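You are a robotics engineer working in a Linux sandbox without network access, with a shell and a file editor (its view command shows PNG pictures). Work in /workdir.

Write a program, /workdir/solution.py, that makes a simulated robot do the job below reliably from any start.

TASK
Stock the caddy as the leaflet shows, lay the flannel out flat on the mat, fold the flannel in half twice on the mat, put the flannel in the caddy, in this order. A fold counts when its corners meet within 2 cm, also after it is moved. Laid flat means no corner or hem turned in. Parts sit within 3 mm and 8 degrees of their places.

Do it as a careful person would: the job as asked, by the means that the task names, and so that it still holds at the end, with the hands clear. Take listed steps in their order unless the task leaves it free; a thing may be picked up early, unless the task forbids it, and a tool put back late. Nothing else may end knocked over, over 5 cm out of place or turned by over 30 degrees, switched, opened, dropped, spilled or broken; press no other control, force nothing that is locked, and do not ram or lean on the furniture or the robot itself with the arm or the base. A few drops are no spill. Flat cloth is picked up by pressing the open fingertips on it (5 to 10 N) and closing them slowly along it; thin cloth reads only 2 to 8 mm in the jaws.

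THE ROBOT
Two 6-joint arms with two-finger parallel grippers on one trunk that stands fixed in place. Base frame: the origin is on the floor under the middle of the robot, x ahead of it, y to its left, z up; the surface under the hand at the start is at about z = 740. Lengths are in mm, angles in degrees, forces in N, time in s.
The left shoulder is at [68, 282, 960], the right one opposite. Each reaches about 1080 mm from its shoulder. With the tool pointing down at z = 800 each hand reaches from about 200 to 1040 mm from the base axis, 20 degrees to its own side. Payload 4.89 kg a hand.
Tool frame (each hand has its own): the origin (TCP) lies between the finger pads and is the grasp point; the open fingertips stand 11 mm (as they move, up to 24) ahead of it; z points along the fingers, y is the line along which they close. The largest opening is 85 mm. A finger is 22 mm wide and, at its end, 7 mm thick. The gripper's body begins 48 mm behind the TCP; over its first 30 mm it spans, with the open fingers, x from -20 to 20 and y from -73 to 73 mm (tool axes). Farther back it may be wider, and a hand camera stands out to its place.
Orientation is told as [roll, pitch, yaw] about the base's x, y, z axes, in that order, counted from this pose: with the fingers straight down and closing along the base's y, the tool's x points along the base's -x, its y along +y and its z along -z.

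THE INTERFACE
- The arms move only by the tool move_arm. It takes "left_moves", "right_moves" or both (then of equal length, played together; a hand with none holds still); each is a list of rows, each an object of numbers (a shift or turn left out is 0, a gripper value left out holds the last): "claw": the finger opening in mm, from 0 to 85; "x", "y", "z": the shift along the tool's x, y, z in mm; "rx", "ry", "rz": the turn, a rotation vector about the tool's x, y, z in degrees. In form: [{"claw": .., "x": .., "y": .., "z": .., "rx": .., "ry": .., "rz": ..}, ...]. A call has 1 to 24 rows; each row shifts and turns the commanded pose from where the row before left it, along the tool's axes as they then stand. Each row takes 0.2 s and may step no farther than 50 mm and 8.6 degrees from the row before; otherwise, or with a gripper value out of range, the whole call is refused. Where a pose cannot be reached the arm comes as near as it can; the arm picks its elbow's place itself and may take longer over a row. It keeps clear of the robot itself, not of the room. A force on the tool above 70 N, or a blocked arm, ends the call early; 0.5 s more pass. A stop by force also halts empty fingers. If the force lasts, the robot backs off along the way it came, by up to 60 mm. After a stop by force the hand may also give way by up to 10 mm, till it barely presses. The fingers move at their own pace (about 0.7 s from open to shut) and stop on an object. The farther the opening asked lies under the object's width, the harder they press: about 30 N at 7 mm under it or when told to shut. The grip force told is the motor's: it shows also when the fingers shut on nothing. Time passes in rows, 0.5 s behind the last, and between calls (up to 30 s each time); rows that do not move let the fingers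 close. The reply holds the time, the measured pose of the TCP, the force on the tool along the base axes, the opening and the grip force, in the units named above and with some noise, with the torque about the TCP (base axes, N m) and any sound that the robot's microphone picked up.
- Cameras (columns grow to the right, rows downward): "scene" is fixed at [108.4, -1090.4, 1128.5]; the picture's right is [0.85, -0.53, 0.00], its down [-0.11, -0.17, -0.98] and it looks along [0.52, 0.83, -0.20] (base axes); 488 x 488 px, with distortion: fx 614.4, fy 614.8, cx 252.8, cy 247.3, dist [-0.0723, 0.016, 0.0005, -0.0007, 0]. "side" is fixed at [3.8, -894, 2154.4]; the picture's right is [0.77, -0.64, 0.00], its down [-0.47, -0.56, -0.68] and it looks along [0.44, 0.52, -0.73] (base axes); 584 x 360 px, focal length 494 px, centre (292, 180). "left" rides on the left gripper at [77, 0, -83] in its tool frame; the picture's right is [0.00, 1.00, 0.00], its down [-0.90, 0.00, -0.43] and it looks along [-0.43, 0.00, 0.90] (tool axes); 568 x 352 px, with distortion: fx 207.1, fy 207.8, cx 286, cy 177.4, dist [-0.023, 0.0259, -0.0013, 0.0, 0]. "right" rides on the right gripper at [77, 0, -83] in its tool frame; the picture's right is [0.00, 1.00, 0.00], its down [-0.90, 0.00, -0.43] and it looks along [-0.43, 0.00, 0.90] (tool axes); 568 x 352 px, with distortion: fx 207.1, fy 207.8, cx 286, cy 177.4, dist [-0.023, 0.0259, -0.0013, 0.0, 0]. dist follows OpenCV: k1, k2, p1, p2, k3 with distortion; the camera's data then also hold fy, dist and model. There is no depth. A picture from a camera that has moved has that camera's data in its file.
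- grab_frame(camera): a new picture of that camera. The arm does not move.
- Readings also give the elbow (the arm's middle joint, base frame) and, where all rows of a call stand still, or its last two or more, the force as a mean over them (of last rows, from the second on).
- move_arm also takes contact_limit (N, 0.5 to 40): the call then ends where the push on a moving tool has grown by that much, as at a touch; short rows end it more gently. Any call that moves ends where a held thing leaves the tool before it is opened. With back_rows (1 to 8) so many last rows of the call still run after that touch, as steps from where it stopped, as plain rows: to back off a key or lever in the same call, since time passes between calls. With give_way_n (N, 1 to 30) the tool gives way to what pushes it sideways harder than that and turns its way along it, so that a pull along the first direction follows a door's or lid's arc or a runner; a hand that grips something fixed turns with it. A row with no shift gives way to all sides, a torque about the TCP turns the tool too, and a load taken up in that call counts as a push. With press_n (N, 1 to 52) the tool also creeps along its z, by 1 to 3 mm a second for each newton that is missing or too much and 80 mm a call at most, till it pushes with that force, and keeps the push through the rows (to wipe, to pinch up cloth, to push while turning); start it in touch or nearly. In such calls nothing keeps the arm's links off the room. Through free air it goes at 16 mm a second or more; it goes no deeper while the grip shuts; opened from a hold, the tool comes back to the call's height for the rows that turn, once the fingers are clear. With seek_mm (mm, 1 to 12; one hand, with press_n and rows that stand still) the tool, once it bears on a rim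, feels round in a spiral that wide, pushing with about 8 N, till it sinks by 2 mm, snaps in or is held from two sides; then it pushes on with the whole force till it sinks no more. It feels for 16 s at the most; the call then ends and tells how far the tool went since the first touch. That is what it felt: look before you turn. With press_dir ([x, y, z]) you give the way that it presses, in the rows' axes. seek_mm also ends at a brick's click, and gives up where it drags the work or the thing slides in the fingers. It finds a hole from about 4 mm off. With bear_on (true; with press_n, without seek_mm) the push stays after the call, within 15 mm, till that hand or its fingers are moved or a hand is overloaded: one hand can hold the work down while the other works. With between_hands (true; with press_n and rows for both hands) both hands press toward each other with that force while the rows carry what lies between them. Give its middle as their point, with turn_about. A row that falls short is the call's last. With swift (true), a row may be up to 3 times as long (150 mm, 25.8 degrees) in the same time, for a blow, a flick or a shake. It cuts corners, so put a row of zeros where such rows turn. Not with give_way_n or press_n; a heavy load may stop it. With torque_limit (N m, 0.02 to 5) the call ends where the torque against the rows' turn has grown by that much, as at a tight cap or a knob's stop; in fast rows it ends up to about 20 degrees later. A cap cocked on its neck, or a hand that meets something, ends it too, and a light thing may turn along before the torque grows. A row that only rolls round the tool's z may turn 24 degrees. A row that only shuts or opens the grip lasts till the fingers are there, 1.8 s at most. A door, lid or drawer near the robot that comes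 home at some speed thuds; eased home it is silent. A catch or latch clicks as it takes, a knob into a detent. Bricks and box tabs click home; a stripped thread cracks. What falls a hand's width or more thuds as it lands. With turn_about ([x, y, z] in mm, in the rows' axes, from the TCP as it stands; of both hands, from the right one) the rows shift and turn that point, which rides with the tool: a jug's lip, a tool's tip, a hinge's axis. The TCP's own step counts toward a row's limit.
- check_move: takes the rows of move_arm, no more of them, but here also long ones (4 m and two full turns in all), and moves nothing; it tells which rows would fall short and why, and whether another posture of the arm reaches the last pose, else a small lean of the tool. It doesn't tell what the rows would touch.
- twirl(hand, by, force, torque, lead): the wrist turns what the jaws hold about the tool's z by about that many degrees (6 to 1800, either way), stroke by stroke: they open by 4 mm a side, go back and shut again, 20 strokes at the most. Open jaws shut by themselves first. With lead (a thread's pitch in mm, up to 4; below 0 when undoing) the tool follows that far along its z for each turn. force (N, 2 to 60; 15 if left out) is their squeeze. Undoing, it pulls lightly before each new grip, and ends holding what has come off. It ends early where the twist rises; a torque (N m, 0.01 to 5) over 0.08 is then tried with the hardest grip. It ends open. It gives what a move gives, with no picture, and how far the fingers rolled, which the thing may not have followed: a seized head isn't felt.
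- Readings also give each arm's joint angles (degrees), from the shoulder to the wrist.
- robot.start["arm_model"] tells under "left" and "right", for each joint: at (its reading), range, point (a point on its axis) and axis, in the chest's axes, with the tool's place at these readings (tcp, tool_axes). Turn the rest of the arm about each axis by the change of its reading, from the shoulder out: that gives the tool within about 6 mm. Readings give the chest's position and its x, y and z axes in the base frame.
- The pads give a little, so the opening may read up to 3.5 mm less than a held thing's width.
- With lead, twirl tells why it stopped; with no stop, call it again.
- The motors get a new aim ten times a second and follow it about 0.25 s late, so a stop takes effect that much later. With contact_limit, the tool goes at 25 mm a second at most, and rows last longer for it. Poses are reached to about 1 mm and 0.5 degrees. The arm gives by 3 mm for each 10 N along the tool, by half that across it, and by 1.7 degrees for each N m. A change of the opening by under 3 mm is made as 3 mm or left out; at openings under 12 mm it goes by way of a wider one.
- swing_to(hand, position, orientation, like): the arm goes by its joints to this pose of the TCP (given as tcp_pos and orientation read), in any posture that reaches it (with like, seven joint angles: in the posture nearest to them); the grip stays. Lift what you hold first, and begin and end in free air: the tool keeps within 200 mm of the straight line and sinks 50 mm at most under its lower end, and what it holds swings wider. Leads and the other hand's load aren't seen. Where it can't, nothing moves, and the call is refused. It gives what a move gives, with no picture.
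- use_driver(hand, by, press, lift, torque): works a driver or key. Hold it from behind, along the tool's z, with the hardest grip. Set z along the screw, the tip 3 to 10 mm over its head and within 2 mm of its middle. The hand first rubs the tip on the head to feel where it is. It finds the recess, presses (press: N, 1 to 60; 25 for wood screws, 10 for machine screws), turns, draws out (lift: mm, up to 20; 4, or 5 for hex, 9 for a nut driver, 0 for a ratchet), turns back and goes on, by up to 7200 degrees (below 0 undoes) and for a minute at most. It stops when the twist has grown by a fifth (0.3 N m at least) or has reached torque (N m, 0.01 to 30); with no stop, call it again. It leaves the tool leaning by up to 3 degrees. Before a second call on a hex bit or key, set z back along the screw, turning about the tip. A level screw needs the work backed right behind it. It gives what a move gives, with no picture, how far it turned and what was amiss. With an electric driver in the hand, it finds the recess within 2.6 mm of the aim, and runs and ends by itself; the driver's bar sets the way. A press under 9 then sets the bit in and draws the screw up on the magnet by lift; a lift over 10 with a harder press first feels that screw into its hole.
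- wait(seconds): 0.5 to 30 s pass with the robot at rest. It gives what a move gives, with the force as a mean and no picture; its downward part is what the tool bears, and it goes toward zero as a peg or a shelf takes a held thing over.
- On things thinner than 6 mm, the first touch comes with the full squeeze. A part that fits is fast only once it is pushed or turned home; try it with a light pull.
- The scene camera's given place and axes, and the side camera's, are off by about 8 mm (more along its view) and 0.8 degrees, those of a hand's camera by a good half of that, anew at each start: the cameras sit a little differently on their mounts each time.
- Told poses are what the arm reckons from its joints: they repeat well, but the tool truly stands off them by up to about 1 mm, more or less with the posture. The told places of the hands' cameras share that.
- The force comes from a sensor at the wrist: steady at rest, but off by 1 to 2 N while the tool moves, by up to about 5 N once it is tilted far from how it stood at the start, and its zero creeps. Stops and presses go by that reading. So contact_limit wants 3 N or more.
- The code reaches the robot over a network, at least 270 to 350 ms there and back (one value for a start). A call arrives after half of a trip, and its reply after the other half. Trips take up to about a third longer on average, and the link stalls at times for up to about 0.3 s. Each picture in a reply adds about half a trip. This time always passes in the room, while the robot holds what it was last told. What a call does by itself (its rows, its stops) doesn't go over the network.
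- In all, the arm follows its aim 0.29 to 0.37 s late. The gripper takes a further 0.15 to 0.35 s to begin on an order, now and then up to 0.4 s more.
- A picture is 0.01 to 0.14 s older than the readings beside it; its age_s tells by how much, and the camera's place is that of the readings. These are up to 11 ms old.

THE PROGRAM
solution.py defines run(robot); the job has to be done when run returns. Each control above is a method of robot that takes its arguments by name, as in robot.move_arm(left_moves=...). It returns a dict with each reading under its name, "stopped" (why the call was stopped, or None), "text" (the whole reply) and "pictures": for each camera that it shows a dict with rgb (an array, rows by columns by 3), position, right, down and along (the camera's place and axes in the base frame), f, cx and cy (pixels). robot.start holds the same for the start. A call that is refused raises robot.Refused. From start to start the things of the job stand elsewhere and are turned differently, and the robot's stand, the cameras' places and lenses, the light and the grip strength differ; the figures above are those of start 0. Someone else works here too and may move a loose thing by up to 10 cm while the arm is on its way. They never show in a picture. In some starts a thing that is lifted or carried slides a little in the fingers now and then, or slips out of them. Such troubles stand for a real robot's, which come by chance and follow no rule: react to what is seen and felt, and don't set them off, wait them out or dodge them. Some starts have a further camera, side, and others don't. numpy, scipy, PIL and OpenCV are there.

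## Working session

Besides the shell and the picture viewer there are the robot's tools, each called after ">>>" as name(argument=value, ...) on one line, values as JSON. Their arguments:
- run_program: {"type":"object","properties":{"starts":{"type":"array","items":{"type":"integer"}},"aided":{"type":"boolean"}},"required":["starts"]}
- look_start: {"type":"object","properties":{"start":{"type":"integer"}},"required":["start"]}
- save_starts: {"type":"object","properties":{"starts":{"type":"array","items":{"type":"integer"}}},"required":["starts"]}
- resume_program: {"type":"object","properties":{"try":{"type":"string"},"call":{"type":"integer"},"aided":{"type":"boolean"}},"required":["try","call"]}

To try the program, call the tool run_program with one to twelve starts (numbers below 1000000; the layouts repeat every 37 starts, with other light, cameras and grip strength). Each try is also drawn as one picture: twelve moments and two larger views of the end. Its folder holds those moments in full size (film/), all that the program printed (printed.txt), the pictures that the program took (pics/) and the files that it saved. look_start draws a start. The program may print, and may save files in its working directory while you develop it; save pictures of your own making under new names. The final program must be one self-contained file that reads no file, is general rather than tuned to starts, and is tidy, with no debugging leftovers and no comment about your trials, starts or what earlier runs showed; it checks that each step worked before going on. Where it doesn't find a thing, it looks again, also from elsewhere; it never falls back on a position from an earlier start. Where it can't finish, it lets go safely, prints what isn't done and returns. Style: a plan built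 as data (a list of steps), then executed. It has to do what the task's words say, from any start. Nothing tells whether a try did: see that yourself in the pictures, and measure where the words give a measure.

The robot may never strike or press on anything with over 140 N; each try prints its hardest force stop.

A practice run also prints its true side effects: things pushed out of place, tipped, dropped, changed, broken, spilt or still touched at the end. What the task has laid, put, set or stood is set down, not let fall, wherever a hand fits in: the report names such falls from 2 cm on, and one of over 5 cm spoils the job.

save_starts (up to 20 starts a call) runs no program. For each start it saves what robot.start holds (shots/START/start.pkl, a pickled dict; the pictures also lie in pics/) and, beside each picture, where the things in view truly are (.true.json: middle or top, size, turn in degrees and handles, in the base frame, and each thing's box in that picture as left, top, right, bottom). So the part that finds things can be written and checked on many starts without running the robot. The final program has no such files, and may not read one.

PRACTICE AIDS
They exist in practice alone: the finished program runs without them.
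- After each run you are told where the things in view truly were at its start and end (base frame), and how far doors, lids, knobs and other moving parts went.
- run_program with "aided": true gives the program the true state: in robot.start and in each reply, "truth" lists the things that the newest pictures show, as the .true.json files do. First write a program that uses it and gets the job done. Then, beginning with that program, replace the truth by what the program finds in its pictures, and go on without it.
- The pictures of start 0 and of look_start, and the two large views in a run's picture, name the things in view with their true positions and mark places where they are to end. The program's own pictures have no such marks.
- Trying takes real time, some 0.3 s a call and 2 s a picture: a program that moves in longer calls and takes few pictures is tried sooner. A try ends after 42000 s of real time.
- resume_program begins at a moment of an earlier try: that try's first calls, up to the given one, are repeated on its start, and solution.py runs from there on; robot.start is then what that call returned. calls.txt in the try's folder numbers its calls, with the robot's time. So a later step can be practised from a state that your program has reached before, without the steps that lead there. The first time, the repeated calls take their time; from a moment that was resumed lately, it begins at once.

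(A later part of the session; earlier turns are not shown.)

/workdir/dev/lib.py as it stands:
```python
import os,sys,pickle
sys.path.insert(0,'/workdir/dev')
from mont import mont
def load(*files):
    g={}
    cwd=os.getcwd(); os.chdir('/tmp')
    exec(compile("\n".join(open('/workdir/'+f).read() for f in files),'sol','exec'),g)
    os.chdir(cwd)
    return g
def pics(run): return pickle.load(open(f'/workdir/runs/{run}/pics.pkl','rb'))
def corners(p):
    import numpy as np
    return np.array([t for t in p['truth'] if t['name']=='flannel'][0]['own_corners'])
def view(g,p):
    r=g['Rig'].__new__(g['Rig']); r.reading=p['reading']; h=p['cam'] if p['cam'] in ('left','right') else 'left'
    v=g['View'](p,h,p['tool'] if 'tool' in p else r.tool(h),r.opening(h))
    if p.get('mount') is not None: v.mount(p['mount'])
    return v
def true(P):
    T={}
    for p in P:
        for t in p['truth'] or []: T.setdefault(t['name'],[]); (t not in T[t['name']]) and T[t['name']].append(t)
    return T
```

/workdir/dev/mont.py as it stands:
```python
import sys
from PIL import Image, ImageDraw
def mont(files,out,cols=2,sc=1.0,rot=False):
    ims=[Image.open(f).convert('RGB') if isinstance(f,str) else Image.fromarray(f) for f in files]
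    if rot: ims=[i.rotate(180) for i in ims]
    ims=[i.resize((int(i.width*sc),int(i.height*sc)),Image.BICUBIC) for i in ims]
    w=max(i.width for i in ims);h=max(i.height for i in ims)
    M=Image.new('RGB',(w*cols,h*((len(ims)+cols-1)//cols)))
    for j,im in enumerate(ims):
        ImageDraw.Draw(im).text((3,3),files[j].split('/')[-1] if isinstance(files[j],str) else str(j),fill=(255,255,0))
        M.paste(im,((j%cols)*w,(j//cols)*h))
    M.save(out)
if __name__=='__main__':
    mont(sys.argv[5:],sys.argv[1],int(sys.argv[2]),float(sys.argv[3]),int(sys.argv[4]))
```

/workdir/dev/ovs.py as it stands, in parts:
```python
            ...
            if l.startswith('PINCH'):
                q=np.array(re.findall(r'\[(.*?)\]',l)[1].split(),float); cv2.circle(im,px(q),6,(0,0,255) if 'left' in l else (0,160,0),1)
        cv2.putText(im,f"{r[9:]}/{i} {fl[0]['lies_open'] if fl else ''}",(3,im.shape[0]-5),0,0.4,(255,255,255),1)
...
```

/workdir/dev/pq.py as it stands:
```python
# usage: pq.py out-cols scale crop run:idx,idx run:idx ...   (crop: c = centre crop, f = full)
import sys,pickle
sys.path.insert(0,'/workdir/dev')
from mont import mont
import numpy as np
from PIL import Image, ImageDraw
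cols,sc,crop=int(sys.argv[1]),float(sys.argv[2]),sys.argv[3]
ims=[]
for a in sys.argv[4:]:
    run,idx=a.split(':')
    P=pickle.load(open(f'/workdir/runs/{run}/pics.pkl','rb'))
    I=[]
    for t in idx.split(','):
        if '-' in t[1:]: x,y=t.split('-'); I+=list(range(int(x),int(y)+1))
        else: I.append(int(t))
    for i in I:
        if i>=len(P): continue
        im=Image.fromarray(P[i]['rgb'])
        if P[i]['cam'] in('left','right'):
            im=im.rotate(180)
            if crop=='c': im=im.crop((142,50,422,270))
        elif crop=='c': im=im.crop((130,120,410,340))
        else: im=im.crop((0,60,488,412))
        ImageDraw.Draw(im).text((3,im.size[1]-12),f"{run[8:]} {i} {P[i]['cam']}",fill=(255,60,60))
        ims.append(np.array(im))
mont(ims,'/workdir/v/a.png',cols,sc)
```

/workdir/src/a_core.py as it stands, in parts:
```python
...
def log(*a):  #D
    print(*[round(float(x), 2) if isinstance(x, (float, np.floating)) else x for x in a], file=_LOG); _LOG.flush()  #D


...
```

>>> run_program(starts=[0,1,3,5,6,8,9,13,14,15,18,24], aided=true)

```text
start 0: the program ran to its end; ended at 446 s after 191 calls; force stops 0; side effects: none; picture: runs/038_start0/film.png
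truly, at the start (base frame, mm): red compound stick middle [948.0, -148.0, 771.0], turned -65.0 degrees; green compound stick middle [664.0, -268.0, 771.0], turned -72.0 degrees; white compound stick middle [961.0, -320.0, 771.0], turned -30.0 degrees; felt drum middle [656.0, -342.0, 754.0], turned 177.0 degrees; felt drum middle [773.0, -389.0, 754.0], turned -153.0 degrees; polish pot middle [752.0, -249.0, 764.0], turned 49.0 degrees; flannel middle [728.0, 316.0, 763.0], its own corners [[791.0, 393.0, 751.0], [718.0, 330.0, 743.0], [642.0, 215.0, 743.0], [773.0, 291.0, 744.0]], 18% lying open; mat top [783.0, 305.0, 742.0], turned -90.0 degrees; caddy top [731.0, -40.0, 746.0], turned -90.0 degrees; polishing caddy middle [763.0, -40.0, 764.0], turned -90.0 degrees
truly, at the end (base frame, mm): red compound stick middle [948.0, -148.0, 771.0], turned -65.0 degrees; green compound stick middle [664.0, -268.0, 771.0], turned -72.0 degrees; white compound stick middle [961.0, -320.0, 771.0], turned -30.0 degrees; felt drum middle [656.0, -342.0, 754.0], turned 177.0 degrees; felt drum middle [773.0, -389.0, 754.0], turned -153.0 degrees; polish pot middle [752.0, -249.0, 764.0], turned 49.0 degrees; flannel middle [762.0, -72.0, 762.0], its own corners [[810.0, 47.0, 748.0], [840.0, -111.0, 756.0], [786.0, -118.0, 747.0], [802.0, 35.0, 747.0]], 27% lying open; mat top [783.0, 305.0, 742.0], turned -90.0 degrees; caddy top [731.0, -40.0, 746.0], turned -90.0 degrees; polishing caddy middle [763.0, -40.0, 764.0], turned -90.0 degrees; caddy leaflet middle [1114.0, -112.0, 873.0], turned -93.0 degrees

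start 1: the program ran to its end; ended at 559 s after 211 calls; force stops 0; side effects: none; picture: runs/038_start1/film.png
truly, at the start (base frame, mm): red compound stick middle [997.0, -211.0, 771.0], turned 40.0 degrees; green compound stick middle [843.0, -218.0, 771.0], turned 55.0 degrees; white compound stick middle [751.0, -326.0, 771.0], turned 105.0 degrees; felt drum middle [999.0, -302.0, 754.0], turned 20.0 degrees; felt drum middle [736.0, -191.0, 754.0], turned 3.0 degrees; polish pot middle [859.0, -400.0, 764.0], turned 156.0 degrees; flannel middle [847.0, 331.0, 765.0], its own corners [[851.0, 435.0, 763.0], [825.0, 343.0, 743.0], [818.0, 210.0, 743.0], [904.0, 341.0, 743.0]], 18% lying open; mat top [833.0, 305.0, 742.0], turned -90.0 degrees; caddy top [781.0, -40.0, 746.0], turned -90.0 degrees
truly, at the end (base frame, mm): red compound stick middle [997.0, -211.0, 771.0], turned 40.0 degrees; green compound stick middle [843.0, -218.0, 771.0], turned 55.0 degrees; white compound stick middle [751.0, -326.0, 771.0], turned 105.0 degrees; felt drum middle [999.0, -302.0, 754.0], turned 20.0 degrees; felt drum middle [736.0, -191.0, 754.0], turned 3.0 degrees; polish pot middle [859.0, -400.0, 764.0], turned 156.0 degrees; flannel middle [802.0, -71.0, 763.0], its own corners [[832.0, 54.0, 766.0], [847.0, 38.0, 763.0], [841.0, -69.0, 747.0], [803.0, -93.0, 747.0]], 31% lying open; mat top [833.0, 305.0, 742.0], turned -90.0 degrees; caddy top [759.0, -42.0, 746.0], turned -93.0 degrees; polishing caddy middle [791.0, -44.0, 764.0], turned -93.0 degrees; caddy leaflet middle [1171.0, -107.0, 873.0], turned -98.0 degrees

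start 3: the program ran to its end; ended at 450 s after 186 calls; force stops 0; side effects: none; picture: runs/038_start3/film.png
truly, at the start (base frame, mm): red compound stick middle [770.0, -435.0, 771.0], turned 160.0 degrees; green compound stick middle [851.0, -343.0, 771.0], turned 53.0 degrees; white compound stick middle [952.0, -244.0, 771.0], turned 60.0 degrees; felt drum middle [963.0, -360.0, 754.0], turned 2.0 degrees; felt drum middle [755.0, -335.0, 754.0], turned 123.0 degrees; polish pot middle [648.0, -392.0, 764.0], turned 54.0 degrees; flannel middle [764.0, 173.0, 764.0], its own corners [[806.0, 266.0, 753.0], [748.0, 191.0, 743.0], [727.0, 62.0, 743.0], [804.0, 160.0, 743.0]], 18% lying open; mat top [783.0, 205.0, 742.0], turned -90.0 degrees; caddy top [731.0, -140.0, 746.0], turned -90.0 degrees; polishing caddy middle [763.0, -140.0, 764.0], turned -90.0 degrees
truly, at the end (base frame, mm): red compound stick middle [770.0, -435.0, 771.0], turned 160.0 degrees; green compound stick middle [851.0, -343.0, 771.0], turned 53.0 degrees; white compound stick middle [952.0, -244.0, 771.0], turned 60.0 degrees; felt drum middle [963.0, -360.0, 754.0], turned 2.0 degrees; felt drum middle [755.0, -335.0, 754.0], turned 123.0 degrees; polish pot middle [648.0, -392.0, 764.0], turned 54.0 degrees; flannel middle [756.0, -176.0, 762.0], its own corners [[818.0, -67.0, 758.0], [821.0, -98.0, 747.0], [799.0, -227.0, 747.0], [826.0, -232.0, 751.0]], 26% lying open; mat top [783.0, 205.0, 742.0], turned -90.0 degrees; caddy top [731.0, -140.0, 746.0], turned -90.0 degrees; polishing caddy middle [763.0, -140.0, 764.0], turned -90.0 degrees; caddy leaflet middle [1125.0, -123.0, 873.0], turned -83.0 degrees

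start 5: the program ran to its end; ended at 406 s after 171 calls; force stops 0; side effects: none; picture: runs/038_start5/film.png
truly, at the start (base frame, mm): red compound stick middle [929.0, -338.0, 771.0], turned -156.0 degrees; green compound stick middle [868.0, -216.0, 771.0], turned -56.0 degrees; white compound stick middle [985.0, -230.0, 771.0], turned -13.0 degrees; felt drum middle [805.0, -299.0, 754.0], turned -82.0 degrees; felt drum middle [948.0, -98.0, 754.0], turned -110.0 degrees; polish pot middle [752.0, -233.0, 764.0], turned -27.0 degrees; flannel middle [751.0, 295.0, 764.0], its own corners [[819.0, 372.0, 752.0], [745.0, 318.0, 743.0], [708.0, 209.0, 743.0], [783.0, 252.0, 743.0]], 16% lying open; caddy top [731.0, -40.0, 746.0], turned -90.0 degrees; polishing caddy middle [763.0, -40.0, 764.0], turned -90.0 degrees
truly, at the end (base frame, mm): red compound stick middle [929.0, -338.0, 771.0], turned -156.0 degrees; green compound stick middle [868.0, -216.0, 771.0], turned -56.0 degrees; white compound stick middle [985.0, -230.0, 771.0], turned -13.0 degrees; felt drum middle [805.0, -299.0, 754.0], turned -82.0 degrees; felt drum middle [948.0, -98.0, 754.0], turned -110.0 degrees; polish pot middle [752.0, -233.0, 764.0], turned -27.0 degrees; flannel middle [756.0, -59.0, 758.0], its own corners [[801.0, 43.0, 747.0], [803.0, 24.0, 760.0], [836.0, -86.0, 747.0], [840.0, -54.0, 759.0]], 30% lying open; mat top [783.0, 305.0, 742.0], turned -90.0 degrees; caddy top [731.0, -40.0, 746.0], turned -90.0 degrees; polishing caddy middle [763.0, -40.0, 764.0], turned -90.0 degrees; caddy leaflet middle [1135.0, -53.0, 873.0], turned -88.0 degrees

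start 6: the program ran to its end; ended at 451 s after 172 calls; force stops 0; side effects: none; picture: runs/038_start6/film.png
truly, at the start (base frame, mm): red compound stick middle [867.0, -217.0, 771.0], turned -71.0 degrees; green compound stick middle [675.0, -168.0, 771.0], turned -54.0 degrees; white compound stick middle [928.0, -167.0, 771.0], turned 116.0 degrees; felt drum middle [931.0, -240.0, 754.0], turned 169.0 degrees; felt drum middle [990.0, -59.0, 754.0], turned 0.0 degrees; polish pot middle [747.0, -213.0, 764.0], turned 51.0 degrees; flannel middle [797.0, 307.0, 764.0], its own corners [[807.0, 415.0, 753.0], [780.0, 316.0, 743.0], [777.0, 184.0, 743.0], [844.0, 325.0, 744.0]], 18% lying open; mat top [783.0, 355.0, 742.0], turned -90.0 degrees; caddy top [731.0, 10.0, 746.0], turned -90.0 degrees
truly, at the end (base frame, mm): red compound stick middle [867.0, -217.0, 771.0], turned -71.0 degrees; green compound stick middle [675.0, -168.0, 771.0], turned -54.0 degrees; white compound stick middle [928.0, -167.0, 771.0], turned 116.0 degrees; felt drum middle [931.0, -240.0, 754.0], turned 169.0 degrees; felt drum middle [990.0, -59.0, 754.0], turned 0.0 degrees; polish pot middle [747.0, -213.0, 764.0], turned 51.0 degrees; flannel middle [753.0, -11.0, 765.0], its own corners [[757.0, -81.0, 747.0], [801.0, 103.0, 759.0], [792.0, 115.0, 763.0], [826.0, -16.0, 795.0]], 28% lying open; mat top [783.0, 355.0, 742.0], turned -90.0 degrees; caddy top [707.0, 26.0, 746.0], turned -88.0 degrees; polishing caddy middle [739.0, 27.0, 764.0], turned -88.0 degrees; caddy leaflet middle [1135.0, 40.0, 873.0], turned -93.0 degrees

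start 8: the program ran to its end; ended at 413 s after 173 calls; force stops 0; side effects: none; picture: runs/038_start8/film.png
truly, at the start (base frame, mm): red compound stick middle [827.0, -92.0, 771.0], turned -80.0 degrees; green compound stick middle [737.0, -181.0, 771.0], turned -111.0 degrees; white compound stick middle [885.0, -123.0, 771.0], turned 94.0 degrees; felt drum middle [794.0, -160.0, 754.0], turned 139.0 degrees; felt drum middle [881.0, -254.0, 754.0], turned 50.0 degrees; polish pot middle [786.0, -233.0, 764.0], turned -90.0 degrees; flannel middle [879.0, 391.0, 764.0], its own corners [[884.0, 495.0, 754.0], [864.0, 398.0, 743.0], [881.0, 261.0, 743.0], [936.0, 411.0, 743.0]], 18% lying open; mat top [833.0, 405.0, 742.0], turned -90.0 degrees; caddy top [781.0, 60.0, 746.0], turned -90.0 degrees; polishing caddy middle [813.0, 60.0, 764.0], turned -90.0 degrees
truly, at the end (base frame, mm): red compound stick middle [827.0, -92.0, 771.0], turned -80.0 degrees; green compound stick middle [737.0, -181.0, 771.0], turned -111.0 degrees; white compound stick middle [885.0, -123.0, 771.0], turned 94.0 degrees; felt drum middle [794.0, -160.0, 754.0], turned 139.0 degrees; felt drum middle [881.0, -254.0, 754.0], turned 50.0 degrees; polish pot middle [786.0, -233.0, 764.0], turned -90.0 degrees; flannel middle [808.0, 34.0, 758.0], its own corners [[840.0, 47.0, 747.0], [871.0, -36.0, 774.0], [868.0, 142.0, 756.0], [854.0, 139.0, 749.0]], 29% lying open; mat top [833.0, 405.0, 742.0], turned -90.0 degrees; caddy top [781.0, 60.0, 746.0], turned -90.0 degrees; polishing caddy middle [813.0, 60.0, 764.0], turned -90.0 degrees; caddy leaflet middle [1186.0, 94.0, 873.0], turned -87.0 degrees

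start 9: the program ran to its end; ended at 439 s after 180 calls; force stops 0; side effects: none; picture: runs/038_start9/film.png
truly, at the start (base frame, mm): red compound stick middle [921.0, -438.0, 771.0], turned -146.0 degrees; green compound stick middle [688.0, -306.0, 771.0], turned 128.0 degrees; white compound stick middle [955.0, -204.0, 771.0], turned 38.0 degrees; felt drum middle [917.0, -354.0, 754.0], turned 142.0 degrees; felt drum middle [679.0, -389.0, 754.0], turned 121.0 degrees; polish pot middle [836.0, -314.0, 764.0], turned 171.0 degrees; flannel middle [820.0, 276.0, 765.0], its own corners [[840.0, 364.0, 758.0], [801.0, 284.0, 743.0], [810.0, 167.0, 743.0], [872.0, 275.0, 750.0]], 16% lying open; mat top [783.0, 205.0, 742.0], turned -90.0 degrees; caddy top [731.0, -140.0, 746.0], turned -90.0 degrees
truly, at the end (base frame, mm): red compound stick middle [921.0, -438.0, 771.0], turned -146.0 degrees; green compound stick middle [688.0, -306.0, 771.0], turned 128.0 degrees; white compound stick middle [955.0, -204.0, 771.0], turned 38.0 degrees; felt drum middle [917.0, -354.0, 754.0], turned 142.0 degrees; felt drum middle [679.0, -389.0, 754.0], turned 121.0 degrees; polish pot middle [836.0, -314.0, 764.0], turned 171.0 degrees; flannel middle [746.0, -165.0, 762.0], its own corners [[783.0, -243.0, 763.0], [785.0, -191.0, 747.0], [815.0, -47.0, 754.0], [820.0, -66.0, 758.0]], 29% lying open; mat top [783.0, 205.0, 742.0], turned -90.0 degrees; caddy top [731.0, -140.0, 746.0], turned -90.0 degrees; polishing caddy middle [763.0, -140.0, 764.0], turned -90.0 degrees; caddy leaflet middle [1103.0, -151.0, 873.0], turned -90.0 degrees

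start 13: the program ran to its end; ended at 328 s after 135 calls; force stops 0; side effects: none; picture: runs/038_start13/film.png
truly, at the start (base frame, mm): red compound stick middle [728.0, -344.0, 771.0], turned 120.0 degrees; green compound stick middle [821.0, -240.0, 771.0], turned -169.0 degrees; white compound stick middle [813.0, -306.0, 771.0], turned -45.0 degrees; felt drum middle [750.0, -292.0, 754.0], turned -152.0 degrees; felt drum middle [724.0, -241.0, 754.0], turned 147.0 degrees; polish pot middle [895.0, -310.0, 764.0], turned 167.0 degrees; flannel middle [843.0, 294.0, 766.0], its own corners [[904.0, 370.0, 755.0], [834.0, 307.0, 743.0], [782.0, 199.0, 743.0], [887.0, 265.0, 743.0]], 17% lying open; mat top [833.0, 255.0, 742.0], turned -90.0 degrees; caddy top [781.0, -90.0, 746.0], turned -90.0 degrees; polishing caddy middle [813.0, -90.0, 764.0], turned -90.0 degrees
truly, at the end (base frame, mm): red compound stick middle [728.0, -344.0, 771.0], turned 120.0 degrees; green compound stick middle [821.0, -240.0, 771.0], turned -169.0 degrees; white compound stick middle [813.0, -306.0, 771.0], turned -45.0 degrees; felt drum middle [750.0, -292.0, 754.0], turned -152.0 degrees; felt drum middle [724.0, -241.0, 754.0], turned 147.0 degrees; polish pot middle [895.0, -310.0, 764.0], turned 167.0 degrees; flannel middle [805.0, 240.0, 746.0], its own corners [[674.0, 408.0, 750.0], [661.0, 97.0, 743.0], [877.0, 83.0, 762.0], [881.0, 385.0, 756.0]], 74% lying open; mat top [833.0, 255.0, 742.0], turned -90.0 degrees; caddy top [781.0, -90.0, 746.0], turned -90.0 degrees; polishing caddy middle [813.0, -90.0, 764.0], turned -90.0 degrees

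start 14: the program ran to its end; ended at 412 s after 165 calls; force stops 0; side effects: none; picture: runs/038_start14/film.png
truly, at the start (base frame, mm): red compound stick middle [765.0, -190.0, 771.0], turned 119.0 degrees; green compound stick middle [936.0, -215.0, 771.0], turned 173.0 degrees; white compound stick middle [850.0, -142.0, 771.0], turned -179.0 degrees; felt drum middle [709.0, -111.0, 754.0], turned -52.0 degrees; felt drum middle [964.0, 49.0, 754.0], turned -66.0 degrees; polish pot middle [636.0, -166.0, 764.0], turned -57.0 degrees; flannel middle [760.0, 459.0, 763.0], its own corners [[814.0, 535.0, 763.0], [750.0, 480.0, 743.0], [666.0, 360.0, 743.0], [806.0, 437.0, 743.0]], 19% lying open; mat top [783.0, 405.0, 742.0], turned -90.0 degrees; caddy top [731.0, 60.0, 746.0], turned -90.0 degrees; polishing caddy middle [763.0, 60.0, 764.0], turned -90.0 degrees
truly, at the end (base frame, mm): red compound stick middle [765.0, -190.0, 771.0], turned 119.0 degrees; green compound stick middle [936.0, -215.0, 771.0], turned 173.0 degrees; white compound stick middle [850.0, -142.0, 771.0], turned -179.0 degrees; felt drum middle [709.0, -111.0, 754.0], turned -52.0 degrees; felt drum middle [964.0, 49.0, 754.0], turned -66.0 degrees; polish pot middle [636.0, -166.0, 764.0], turned -57.0 degrees; flannel middle [747.0, 31.0, 761.0], its own corners [[812.0, 142.0, 769.0], [803.0, -36.0, 755.0], [804.0, 27.0, 747.0], [807.0, 146.0, 750.0]], 31% lying open; mat top [783.0, 405.0, 742.0], turned -90.0 degrees; caddy top [731.0, 60.0, 746.0], turned -90.0 degrees; polishing caddy middle [763.0, 60.0, 764.0], turned -90.0 degrees; caddy leaflet middle [1124.0, 10.0, 873.0], turned -97.0 degrees

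start 15: the program ran to its end; ended at 465 s after 160 calls; force stops 1, the hardest at 70 N; side effects: none; picture: runs/038_start15/film.png
truly, at the start (base frame, mm): red compound stick middle [814.0, -165.0, 771.0], turned 153.0 degrees; green compound stick middle [1021.0, -131.0, 771.0], turned -4.0 degrees; white compound stick middle [1009.0, -59.0, 771.0], turned 36.0 degrees; felt drum middle [827.0, -92.0, 754.0], turned -61.0 degrees; felt drum middle [858.0, -247.0, 754.0], turned 47.0 degrees; polish pot middle [734.0, -122.0, 764.0], turned 22.0 degrees; flannel middle [831.0, 416.0, 765.0], its own corners [[840.0, 521.0, 755.0], [807.0, 426.0, 743.0], [813.0, 313.0, 743.0], [891.0, 420.0, 746.0]], 17% lying open; mat top [833.0, 405.0, 742.0], turned -90.0 degrees; caddy top [781.0, 60.0, 746.0], turned -90.0 degrees; polishing caddy middle [813.0, 60.0, 764.0], turned -90.0 degrees
truly, at the end (base frame, mm): red compound stick middle [814.0, -165.0, 771.0], turned 153.0 degrees; green compound stick middle [1021.0, -131.0, 771.0], turned -4.0 degrees; white compound stick middle [1009.0, -59.0, 771.0], turned 36.0 degrees; felt drum middle [827.0, -92.0, 754.0], turned -61.0 degrees; felt drum middle [858.0, -247.0, 754.0], turned 47.0 degrees; polish pot middle [734.0, -122.0, 764.0], turned 22.0 degrees; flannel middle [825.0, 360.0, 753.0], its own corners [[873.0, 218.0, 762.0], [760.0, 363.0, 744.0], [670.0, 464.0, 750.0], [885.0, 482.0, 743.0]], 40% lying open; mat top [833.0, 405.0, 742.0], turned -90.0 degrees; caddy top [740.0, 77.0, 746.0], turned -89.0 degrees; polishing caddy middle [772.0, 78.0, 764.0], turned -89.0 degrees

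start 18: the program ran to its end; ended at 462 s after 210 calls; force stops 0; side effects: none; picture: runs/038_start18/film.png
truly, at the start (base frame, mm): red compound stick middle [763.0, -241.0, 771.0], turned -103.0 degrees; green compound stick middle [708.0, -303.0, 771.0], turned 13.0 degrees; white compound stick middle [628.0, -296.0, 771.0], turned -71.0 degrees; felt drum middle [993.0, -384.0, 754.0], turned 86.0 degrees; felt drum middle [848.0, -303.0, 754.0], turned -101.0 degrees; polish pot middle [972.0, -188.0, 764.0], turned 96.0 degrees; flannel middle [813.0, 308.0, 763.0], its own corners [[884.0, 381.0, 751.0], [803.0, 327.0, 743.0], [726.0, 231.0, 743.0], [853.0, 276.0, 743.0]], 18% lying open; mat top [783.0, 255.0, 742.0], turned -90.0 degrees; caddy top [731.0, -90.0, 746.0], turned -90.0 degrees; polishing caddy middle [763.0, -90.0, 764.0], turned -90.0 degrees
truly, at the end (base frame, mm): red compound stick middle [763.0, -241.0, 771.0], turned -103.0 degrees; green compound stick middle [708.0, -303.0, 771.0], turned 13.0 degrees; white compound stick middle [628.0, -296.0, 771.0], turned -71.0 degrees; felt drum middle [993.0, -384.0, 754.0], turned 86.0 degrees; felt drum middle [848.0, -303.0, 754.0], turned -101.0 degrees; polish pot middle [972.0, -188.0, 764.0], turned 96.0 degrees; flannel middle [759.0, -115.0, 761.0], its own corners [[799.0, 18.0, 763.0], [799.0, -41.0, 751.0], [784.0, -172.0, 747.0], [822.0, -154.0, 779.0]], 29% lying open; mat top [783.0, 255.0, 742.0], turned -90.0 degrees; caddy top [731.0, -90.0, 746.0], turned -90.0 degrees; polishing caddy middle [763.0, -90.0, 764.0], turned -90.0 degrees; caddy leaflet middle [1124.0, -130.0, 873.0], turned -89.0 degrees

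start 24: the program ran to its end; ended at 328 s after 114 calls; force stops 1, the hardest at 70 N; side effects: none; picture: runs/038_start24/film.png
truly, at the start (base frame, mm): red compound stick middle [857.0, -243.0, 771.0], turned 178.0 degrees; green compound stick middle [985.0, -216.0, 771.0], turned -163.0 degrees; white compound stick middle [995.0, -71.0, 771.0], turned 4.0 degrees; felt drum middle [766.0, -332.0, 754.0], turned -168.0 degrees; felt drum middle [796.0, -154.0, 754.0], turned -103.0 degrees; polish pot middle [683.0, -181.0, 764.0], turned 125.0 degrees; flannel middle [881.0, 305.0, 766.0], its own corners [[908.0, 401.0, 755.0], [866.0, 321.0, 743.0], [844.0, 182.0, 743.0], [934.0, 304.0, 743.0]], 18% lying open; mat top [833.0, 355.0, 742.0], turned -90.0 degrees; caddy top [781.0, 10.0, 746.0], turned -90.0 degrees; polishing caddy middle [813.0, 10.0, 764.0], turned -90.0 degrees
truly, at the end (base frame, mm): red compound stick middle [857.0, -243.0, 771.0], turned 178.0 degrees; green compound stick middle [985.0, -216.0, 771.0], turned -163.0 degrees; white compound stick middle [995.0, -71.0, 771.0], turned 4.0 degrees; felt drum middle [766.0, -332.0, 754.0], turned -168.0 degrees; felt drum middle [796.0, -154.0, 754.0], turned -103.0 degrees; polish pot middle [683.0, -181.0, 764.0], turned 125.0 degrees; flannel middle [809.0, 310.0, 748.0], its own corners [[659.0, 451.0, 748.0], [883.0, 456.0, 765.0], [873.0, 165.0, 770.0], [723.0, 170.0, 752.0]], 66% lying open; mat top [833.0, 355.0, 742.0], turned -90.0 degrees; caddy top [764.0, 22.0, 746.0], turned -90.0 degrees; polishing caddy middle [796.0, 23.0, 764.0], turned -90.0 degrees
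```

```bash
cd /workdir; cat > dev/lc.sh <<'E'
#!/bin/bash
# compact cloth log
awk '/^   t /{t=$2; if ($0 ~ /force|block|left the/) printf " [[%s]]",substr($0,1,90); next} /^OVERVIEW/{ov=1;next} /^   pic/{ if(ov){printf "\n%d ov%s:%s",t,$2,$NF; ov=0}; next} /^HOLDS/{printf " %s%s%s",substr($2,1,1),$3,($4?"/"$4:"")} /^TAIL /{printf " tail%d",$NF} /^SPAN/{printf " span%d",$2} /^HEM/{printf " hem%d/%s",$2,$3} /^IRON/{printf " iron"} /^LAY/{printf " %s%s%d",$2,(NF>3?$3:""),$NF} /^(MISHAP|LOST|SHORT|FOLDED|STOW|FLAT)/{printf " %s",$0}' runs/$1/log.txt | sed 's/np.float64//g; s/  */ /g' | cut -c1-${2:-230}; echo
E
for s in 0 1 3 5 6 8 9 13 14 15 18 24; do echo -n "== $s"; dev/lc.sh 038_start$s 150; done 2>&1
```

```text
== 0
4 ov0:0.18 hem188/0.19 l0.0 l4.3 tail334 l2.5 tail393 r2.9 triangle412
121 ov8:0.45
131 ov9:0.52 l1.4 span251 edge255
166 ov11:0.69 hem303/0.72 r2.5 l2.5 flingS290
218 ov18:0.96 iron
234 ov21:0.96 FLAT? 0.98 [306.5 315.8 311. 295.6] 9.01 [1. 2.3 9. 4.6] hem304/0.98 r2.5 l2.5 flingL298
287 ov28:0.92 iron
304 ov31:0.92 FLAT? 0.95 [303.4 317. 291.9 295.1] 8.42 [0.8 4.6 7.5 7.9] r2.9 l2.9
352 ov38:0.51 FOLDED1 [304.5 158. 324.3 161.8] [[15.0, 13.0], [317.0, 48.0], [317.0, 206.0], [-6.0, 173.0]] l2.5 r4.0
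402 ov49:0.27 FOLDED2 [164.2 188.9 165.6 156.2] [[19.0, 25.0], [174.0, -28.0], [193.0, 160.0], [29.0, 181.0]] s2.9/2.5 STOWED

== 1
6 ov0:0.18 hem204/0.18 l3.7 tail297 l3.1 tail311 l2.5 tail313 l4.7 tail350 r2.8 triangle381
201 ov11:0.4
211 ov12:0.47 l2.8 span261 edge279
254 ov14:0.54 hem316/0.56 [[ t 279.1 w 11 n 1 stopped in row 1 (right hand): the held thing left the tool; the comm]] r32.9 r30.7 r4.3 l1.9 flingL259
354 ov23:0.85 iron iron SHORT fell short MISHAP spread:1549 < iron:1528 < go:1289
391 ov27:0.88 iron
408 ov30:0.88 FLAT? 0.92 [279.8 314.2 293. 298.4] 12.17 [4.1 0.3 7.3 2.2] r2.8 l2.5
461 ov37:0.53 FOLDED1 [306.3 172.5 322.5 168.8] [[18.0, 21.0], [324.0, 29.0], [332.0, 201.0], [9.0, 190.0]] l2.5 r1.9
517 ov48:0.29 FOLDED2 [157.6 186. 184. 175.9] [[24.0, 9.0], [180.0, -8.0], [213.0, 175.0], [29.0, 185.0]] s5.9/1.2 STOWED

== 3
5 ov0:0.18 hem182/0.19 l3.2 tail346 l2.8 tail425 r2.8 triangle428
109 ov7:0.47
119 ov8:0.56 l3.2 span259 edge263
158 ov10:0.67 hem305/0.69 H0.0/2.4 r3.2 l1.6 flingS279
221 ov21:0.9 FLAT? 0.93 [307.4 295.2 305.8 288.7] 11.93 [ 2.5 11.2 11.9 0.7] hem288/0.93 r2.4 l2.8 flingS285
277 ov28:0.93 iron
295 ov31:0.95 FLAT? 0.97 [306.5 313.4 307.5 298. ] 14.77 [ 0.6 8.1 14.8 2.2] r2.4 l2.8
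346 ov38:0.5 FOLDED1 [304.9 162.5 317.5 154.3] [[16.0, 14.0], [320.0, 38.0], [315.0, 200.0], [-1.0, 167.0]] l2.0 r2.0
403 ov49:0.29 FOLDED2 [238.5 264.8 106.6 165.9] [[34.0, 18.0], [263.0, -49.0], [138.0, 184.0], [31.0, 184.0]] s2.0/2.0 STOWED

== 5
4 ov0:0.16 hem155/0.17 l3.0 tail314 l3.0 tail432 r3.0 triangle423
106 ov7:0.43
116 ov8:0.5 l3.0 span250 edge303
165 ov10:0.75 hem304/0.77 r2.2 l1.9 flingL295
214 ov17:0.9 FLAT? 0.93 [308.5 306.9 283. 295.3] 10.59 [ 1.6 10.4 10.5 9.3] hem307/0.93 r2.2 l3.0 flingS293
266 ov24:0.89 FLAT? 0.91 [290.8 321.7 288.9 286.4] 16.95 [ 0.1 6.8 16.9 4.8] r3.0 l3.0
315 ov31:0.54 FOLDED1 [308.5 169.4 324.2 169.9] [[12.0, 20.0], [320.0, 34.0], [319.0, 204.0], [-5.0, 189.0]] l1.9 r2.2
368 ov42:0.31 FOLDED2 [163.3 193.2 165.3 185.7] [[21.0, 8.0], [184.0, -5.0], [191.0, 188.0], [26.0, 194.0]] s4.1/3.7 STOWED

== 6
6 ov0:0.18 hem206/0.19 l3.9 tail315 l9.2 tail334 l2.8 tail418 [[ t 136.3 w 11 n 1 stopped in row 1 (right hand): the held thing left the tool; the com
183 ov10:0.55
194 ov11:0.63 l2.1 span301 edge305
235 ov13:0.67 hem302/0.7 H0.0/2.3 r2.3 l2.3 flingS259
304 ov24:0.89 FLAT? 0.97 [300.8 324.9 304.7 300.9] 25.98 [13.9 26. 10.5 5.6] r2.8 l2.3
354 ov31:0.51 FOLDED1 [302.7 174.3 330.2 153.2] [[8.0, 29.0], [311.0, 38.0], [320.0, 212.0], [-9.0, 181.0]] l2.3 r2.1
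411 ov42:0.28 FOLDED2 [188.6 239.2 141.7 147.7] [[29.0, 31.0], [198.0, -54.0], [179.0, 185.0], [38.0, 178.0]] s4.8/2.3 STOWED

== 8
5 ov0:0.18 hem212/0.2 l2.1 tail433 r2.3 triangle424
70 ov5:0.51
81 ov6:0.6 l2.3 span286 edge297
122 ov8:0.69 hem307/0.73 r2.8 l2.8 flingS288
176 ov15:0.93 FLAT? 0.98 [310.9 318.5 304.7 296.8] 17.12 [ 1. 11.3 17.1 4. ] hem312/0.98 H2.1 r2.1 l2.8 flingS280
245 ov26:0.93 iron
261 ov29:0.95 FLAT? 0.99 [310.7 312.5 312. 302.1] 12.88 [ 2.2 10. 12.9 2.7] r3.7 l2.8
311 ov36:0.52 FOLDED1 [314.8 181.3 328.9 151.5] [[3.0, 33.0], [317.0, 31.0], [320.0, 212.0], [-8.0, 184.0]] l2.8 r2.3
370 ov47:0.3 FOLDED2 [196.3 223.9 145.2 163.7] [[28.0, 23.0], [216.0, -34.0], [174.0, 186.0], [29.0, 186.0]] s2.1/3.9 STOWED

== 9
7 ov0:0.16 hem177/0.18 l2.9 tail322 l2.9 tail382 l2.9 tail400 r2.9 triangle419
153 ov9:0.46
163 ov10:0.5 l4.0 span264 edge275
202 ov12:0.68 hem311/0.71 H0.0 r3.1 l1.9 flingS284
273 ov23:0.91 iron iron
302 ov28:0.91 FLAT? 0.94 [297.1 316. 291.5 294.4] 13.46 [1.2 7.9 4.7 0.8] r2.4 l2.9
351 ov35:0.53 FOLDED1 [305.1 172.1 324.1 165.6] [[11.0, 26.0], [316.0, 31.0], [324.0, 203.0], [-0.0, 191.0]] l2.4 r2.4
397 ov46:0.28 FOLDED2 [178.4 204.9 151.3 170.2] [[30.0, 19.0], [203.0, -22.0], [189.0, 183.0], [38.0, 189.0]] s4.8/2.4 STOWED

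== 13
4 ov0:0.17 hem162/0.18 l2.8 tail399 r3.2 triangle425
76 ov5:0.47
87 ov6:0.55 l2.3 span275 edge300
133 ov8:0.51 hem227/0.53 r0.5 l2.8 edge304
206 ov11:0.23 hem168/0.23 l8.1 tail420 r1.6 triangle427
274 ov16:0.49
284 ov17:0.53 l2.8 span278 edge288
327 ov19:0.74 MISHAP run:1691 < spread:1554

== 14
6 ov0:0.19 hem180/0.2 l1.5 [[ t 25.5 w 29 n 23 stopped in row 12 (left hand): the held thing left the tool; the comm]] SHORT stopped in row 12 (left h
39 ov2:0.28 hem225/0.29 l3.0 tail315 l3.3 tail395 r3.3 triangle427
160 ov9:0.47
171 ov10:0.54 l3.0 span271 edge281
214 ov12:0.7 hem313/0.73 r2.2 l3.7 flingL303
269 ov19:0.91 FLAT? 0.95 [296.7 314.7 284.2 312.9] 10.47 [3.9 1.8 1.9 0.3] r2.2 l3.0
321 ov26:0.55 FOLDED1 [315.6 168.1 319.5 169.4] [[11.0, 20.0], [326.0, 36.0], [316.0, 204.0], [-3.0, 189.0]] l2.2 r2.2
376 ov37:0.32 FOLDED2 [204.8 263.8 147.6 168.6] [[21.0, 19.0], [202.0, -77.0], [174.0, 186.0], [27.0, 188.0]] s2.2/3.0 STOWED

== 15
5 ov0:0.17 hem184/0.19 l1.6 tail332 l2.4 tail432 [[ t 81.3 w 18 n 3 stopped in row 3 (right hand): the force on the tool passed its limit ]] SHORT sto
102 ov6:0.22 hem95/0.22 l2.4 tail417 [[ t 154.6 w 25 n 1 stopped in row 1 (right hand): the held thing left the tool; the comm]] r28.0 [[ t 177.1 w 17
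213 ov12:0.24 hem184/0.24 l2.4 tail388 [[ t 255.2 w 16 n 7 {'press_n': 5.0, 'press_dir': [-8.726185138289178e-19, 0.0104717841162]] l32.4 l1.6 tail333
407 ov24:0.38
417 ov25:0.39 l2.8 span207 edge238
463 ov27:0.4 MISHAP run:1691 < spread:1554

== 18
4 ov0:0.18 hem166/0.2 l3.2 tail340 l3.6 tail401 r2.4 triangle427
112 ov7:0.45
121 ov8:0.54 l2.0 span269 edge287
159 ov10:0.54 hem288/0.57 H2.8 r2.8 l3.6 flingS269
233 ov21:0.95 iron
249 ov24:0.96 FLAT? 1.0 [312.5 311.9 306.2 305.3] 16.42 [16.4 2.5 9.1 2.6] hem291/1.0 r2.4 l2.8 flingS272
301 ov31:0.94 iron iron
331 ov36:0.98 FLAT? 1.02 [316.3 312.2 309.7 314. ] 17.18 [17.2 4.5 9.2 1.2] r2.4 l2.8
376 ov43:0.52 FOLDED1 [315.2 159.9 330.2 165.4] [[12.0, 23.0], [327.0, 30.0], [323.0, 190.0], [-8.0, 187.0]] l2.4 r2.0
429 ov54:0.29 FOLDED2 [194.9 204.9 143.9 160.2] [[28.0, 22.0], [219.0, -18.0], [176.0, 182.0], [32.0, 182.0]] s7.6/2.0 STOWED

== 24
5 ov0:0.18 hem204/0.2 l4.8 tail364 l2.6 tail377 l4.5 tail410 r28.8 [[ t 144.2 w 9 n 3 stopped in row 3 (right hand): the force on the tool passed its 
164 ov9:0.18 hem171/0.19 l4.5 tail343 l2.6 tail417 r4.5 triangle428
276 ov16:0.46
286 ov17:0.52 l1.9 span255 edge272
326 ov19:0.66 MISHAP run:1691 < spread:1554
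```

```bash
cd /workdir/dev; python ovs.py 7 215 0.52 038_start0:3~ 038_start3:3~ 038_start8:3~ 038_start18:3~ 038_start5:3~
```

```text
(no output)
```

View /workdir/v/a.png

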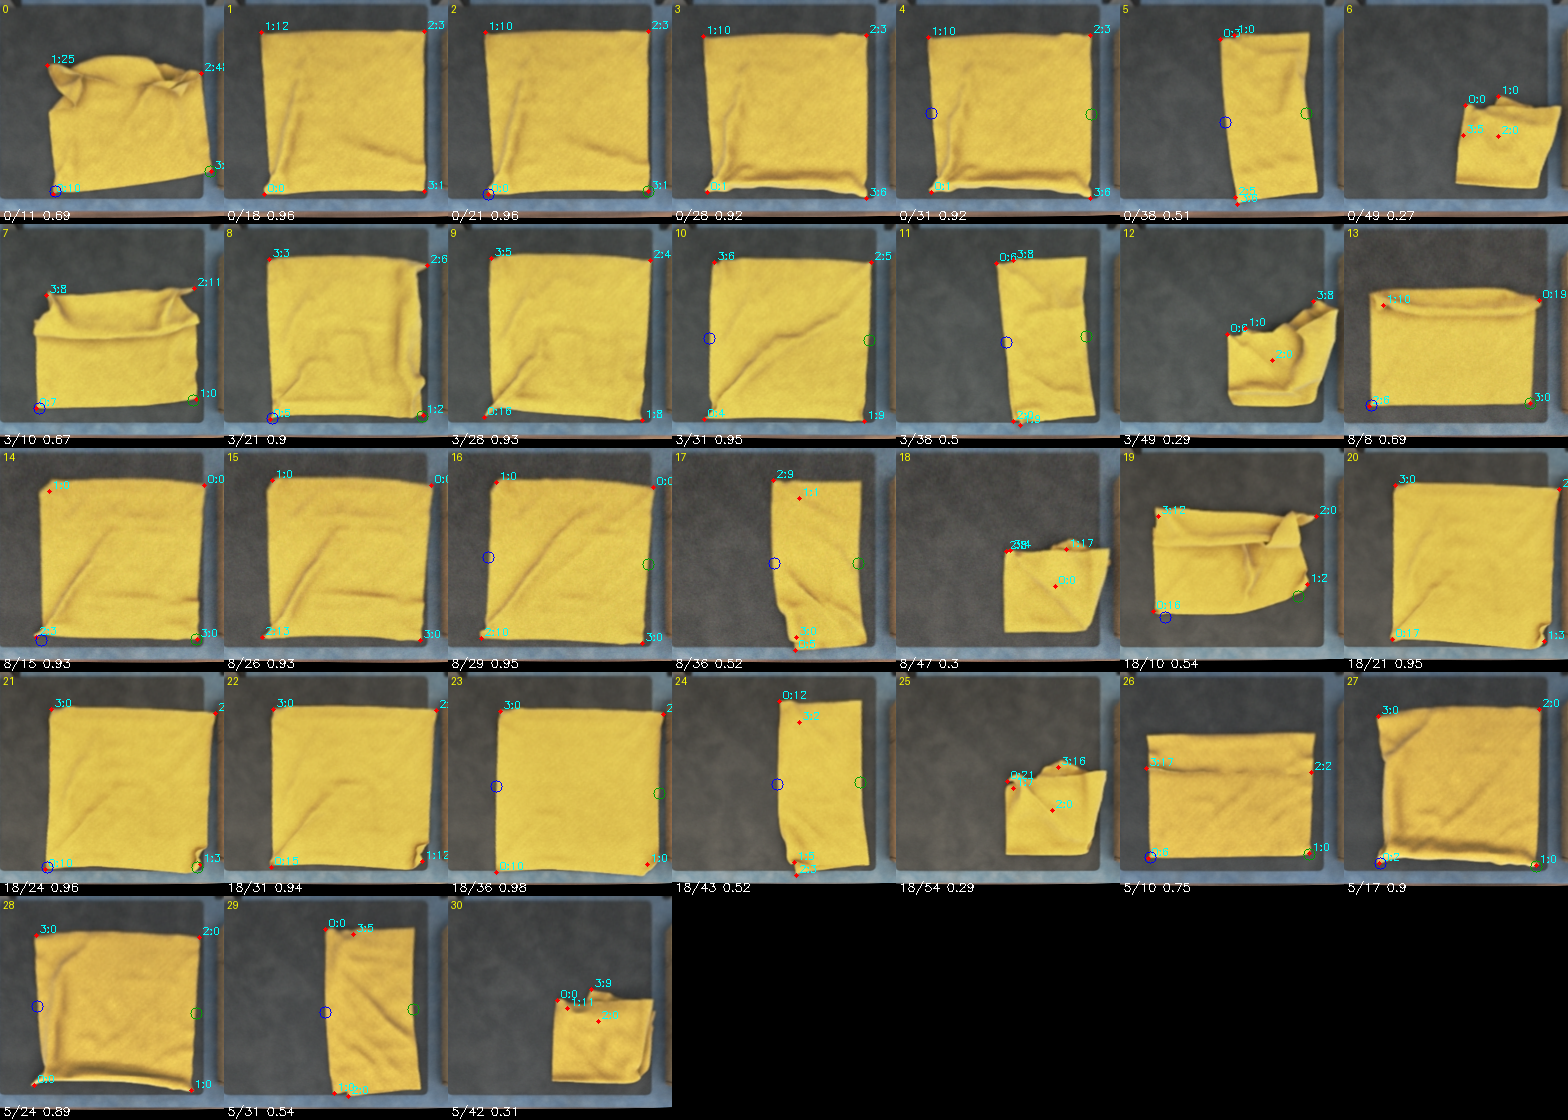

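```bash
cd /workdir; cat > dev/t43.py <<'E'
from lib import *
import numpy as np, re
run=sys.argv[1]
for s in sys.argv[2:]:
    L=open(f'../runs/{run}_start{s}/log.txt').read().split('\n')
    k=[i for i,l in enumerate(L) if l.startswith('FOLDED1')]
    if not k: continue
    print('==',s,[l for l in L if l.startswith('VARIANT')][0][8:].replace("'",""))
    P=pics(f'{run}_start{s}'); i1=int(L[k[0]-1].split()[1]); i0=[int(L[j+1].split()[1]) for j,l in enumerate(L[:k[0]]) if l.startswith('OVERVIEW')][-2]
    c0=corners(P[i0]); order=[np.argmax(c0[:,:2]@d) for d in ((-1,-1),(1,-1),(1,1),(-1,1))]
    for i in [i0,i0+3,i1,i1+1,i1+4,i1+6,i1+7,i1+11]:
        print('  ',i,(corners(P[i])[order]-[0,0,743]).astype(int).tolist())
    print('  ',[re.findall(r'\[(.*?)\]',l)[1] for l in L[k[0]-40:] if l.startswith('PINCH')][-4:])
E
cd dev; python t43.py 038 0 3 8 18 5 9; python pq.py 6 0.9 c 038_start0:39,41,42,43,44,45 038_start3:39,41,42,43,44,45 038_start8:37,39,40,41,42,43 038_start18:44,46,47,48,49,50
```

```text
== 0 {first: near, grips: SL, offset: 9, wipe: 0, lean: 25, left: 36, right: 44}
   31 [[598, 126, 6], [910, 125, 3], [902, 433, 10], [607, 431, 1]]
   34 [[647, 115, 0], [870, 127, 1], [854, 434, 10], [634, 426, 0]]
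   38 [[586, 273, 6], [599, 276, 5], [911, 278, 0], [901, 306, 3]]
   39 [[586, 273, 6], [599, 276, 5], [911, 278, 0], [901, 306, 3]]
   42 [[604, 287, 2], [599, 276, 5], [911, 278, 0], [884, 315, 0]]
   44 [[605, 274, 2], [599, 269, 3], [910, 269, 0], [880, 303, 2]]
   45 [[622, 268, 0], [615, 260, 1], [895, 258, 0], [860, 293, 0]]
   49 [[718, 269, 5], [716, 201, 0], [793, 202, 0], [776, 265, 0]]
   ['757.8 122.7', '759.1 429.6', '742.  295.6', '760.4 140.3']
== 3 {first: near, grips: HS, offset: 4, wipe: 6, lean: 25, left: 28, right: 34}
   31 [[599, 33, 9], [902, 18, 5], [902, 318, 6], [603, 338, 4]]
   34 [[647, 20, 9], [863, 24, 3], [849, 328, 1], [632, 327, 8]]
   38 [[592, 161, 9], [598, 174, 0], [904, 175, 8], [900, 207, 6]]
   39 [[593, 161, 10], [598, 174, 0], [903, 175, 9], [899, 207, 8]]
   42 [[615, 178, 9], [598, 174, 0], [904, 174, 11], [873, 221, 6]]
   44 [[614, 172, 9], [599, 171, 0], [905, 173, 10], [872, 213, 6]]
   45 [[629, 168, 9], [614, 165, 0], [893, 162, 10], [837, 205, 4]]
   49 [[778, 159, 0], [715, 107, 0], [827, 30, 8], [765, 193, 6]]
   ['753.4  20.6', '758.  328.2', '749.8 187.1', '762.   34.2']
== 8 {first: near, grips: SH, offset: 4, wipe: 6, lean: 25, left: 36, right: 34}
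   29 [[651, 224, 0], [952, 204, 0], [963, 507, 0], [663, 532, 10]]
   32 [[690, 210, 0], [901, 207, 0], [908, 516, 0], [692, 520, 7]]
   36 [[663, 360, 0], [639, 361, 5], [930, 354, 1], [960, 404, 9]]
   37 [[663, 360, 0], [639, 361, 5], [930, 354, 1], [958, 403, 8]]
   40 [[668, 369, 0], [639, 361, 5], [929, 354, 1], [948, 410, 6]]
   42 [[668, 369, 0], [642, 356, 4], [928, 351, 2], [947, 400, 9]]
   43 [[687, 386, 0], [646, 348, 4], [922, 344, 4], [922, 400, 7]]
   47 [[830, 379, 4], [762, 292, 0], [829, 275, 17], [827, 387, 8]]
   ['802.6 213.2', '815.8 520.5', '805.6 402.1', '804.5 240.8']
== 18 {first: near, grips: HS, offset: 0, wipe: 11, lean: 25, left: 28, right: 44}
   36 [[608, 65, 0], [898, 35, 1], [904, 350, 0], [595, 355, 10]]
   39 [[634, 60, 0], [840, 32, -2], [865, 341, 0], [650, 367, 7]]
   43 [[613, 215, 5], [588, 211, 3], [881, 204, 2], [915, 243, 12]]
   44 [[613, 215, 5], [588, 211, 3], [881, 204, 2], [915, 243, 11]]
   47 [[627, 227, 1], [588, 211, 3], [881, 207, 3], [900, 255, 12]]
   49 [[630, 220, 0], [589, 203, 2], [877, 197, 2], [901, 240, 12]]
   50 [[648, 230, 0], [604, 199, 2], [864, 196, 2], [881, 240, 14]]
   54 [[753, 223, 7], [712, 149, 0], [791, 141, 16], [764, 235, 21]]
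   ['745.6  42.2', '757.6 357.1', '761.5 245.8', '765.1  86.2']
== 5 {first: near, grips: LS, offset: 9, wipe: 0, lean: 30, left: 28, right: 34}
   24 [[602, 130, 0], [898, 116, 0], [902, 431, 0], [613, 435, 0]]
   27 [[633, 124, 0], [845, 116, 0], [852, 428, 0], [640, 439, 0]]
   31 [[596, 288, 0], [592, 261, 0], [902, 251, 5], [913, 304, 0]]
   32 [[596, 288, 0], [592, 261, 0], [902, 251, 5], [913, 304, 0]]
   35 [[608, 293, 0], [592, 261, 1], [894, 255, 10], [897, 318, 0]]
   37 [[608, 290, 0], [594, 257, 1], [894, 249, 9], [896, 310, 0]]
   38 [[629, 286, 0], [614, 248, 0], [881, 248, 15], [872, 308, 0]]
   42 [[759, 270, 11], [736, 210, 0], [795, 224, 9], [777, 290, 0]]
   ['751.8 121.7', '764.6 427.2', '752.1 304.1', '759.7 136.1']
== 9 {first: near, grips: HL, offset: 9, wipe: 0, lean: 25, left: 36, right: 34}
   28 [[604, 28, 0], [907, 32, 6], [896, 342, 11], [596, 322, 6]]
   31 [[635, 24, 0], [854, 31, 6], [847, 341, 9], [632, 334, 9]]
   35 [[606, 179, 0], [597, 161, 0], [900, 173, 0], [908, 201, 6]]
   36 [[606, 179, 0], [597, 161, 0], [900, 173, 0], [908, 201, 6]]
   39 [[613, 197, 0], [597, 161, 0], [900, 173, 0], [892, 211, 5]]
   41 [[613, 197, 0], [597, 158, 0], [901, 172, 0], [894, 205, 6]]
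   42 [[634, 197, 0], [609, 154, 0], [898, 167, 0], [876, 203, 6]]
   46 [[781, 186, 5], [717, 102, 0], [812, 90, 14], [785, 178, 12]]
   ['762.6  29.6', '757.1 337.9', '756.  205.7', '759.   39.5']
```

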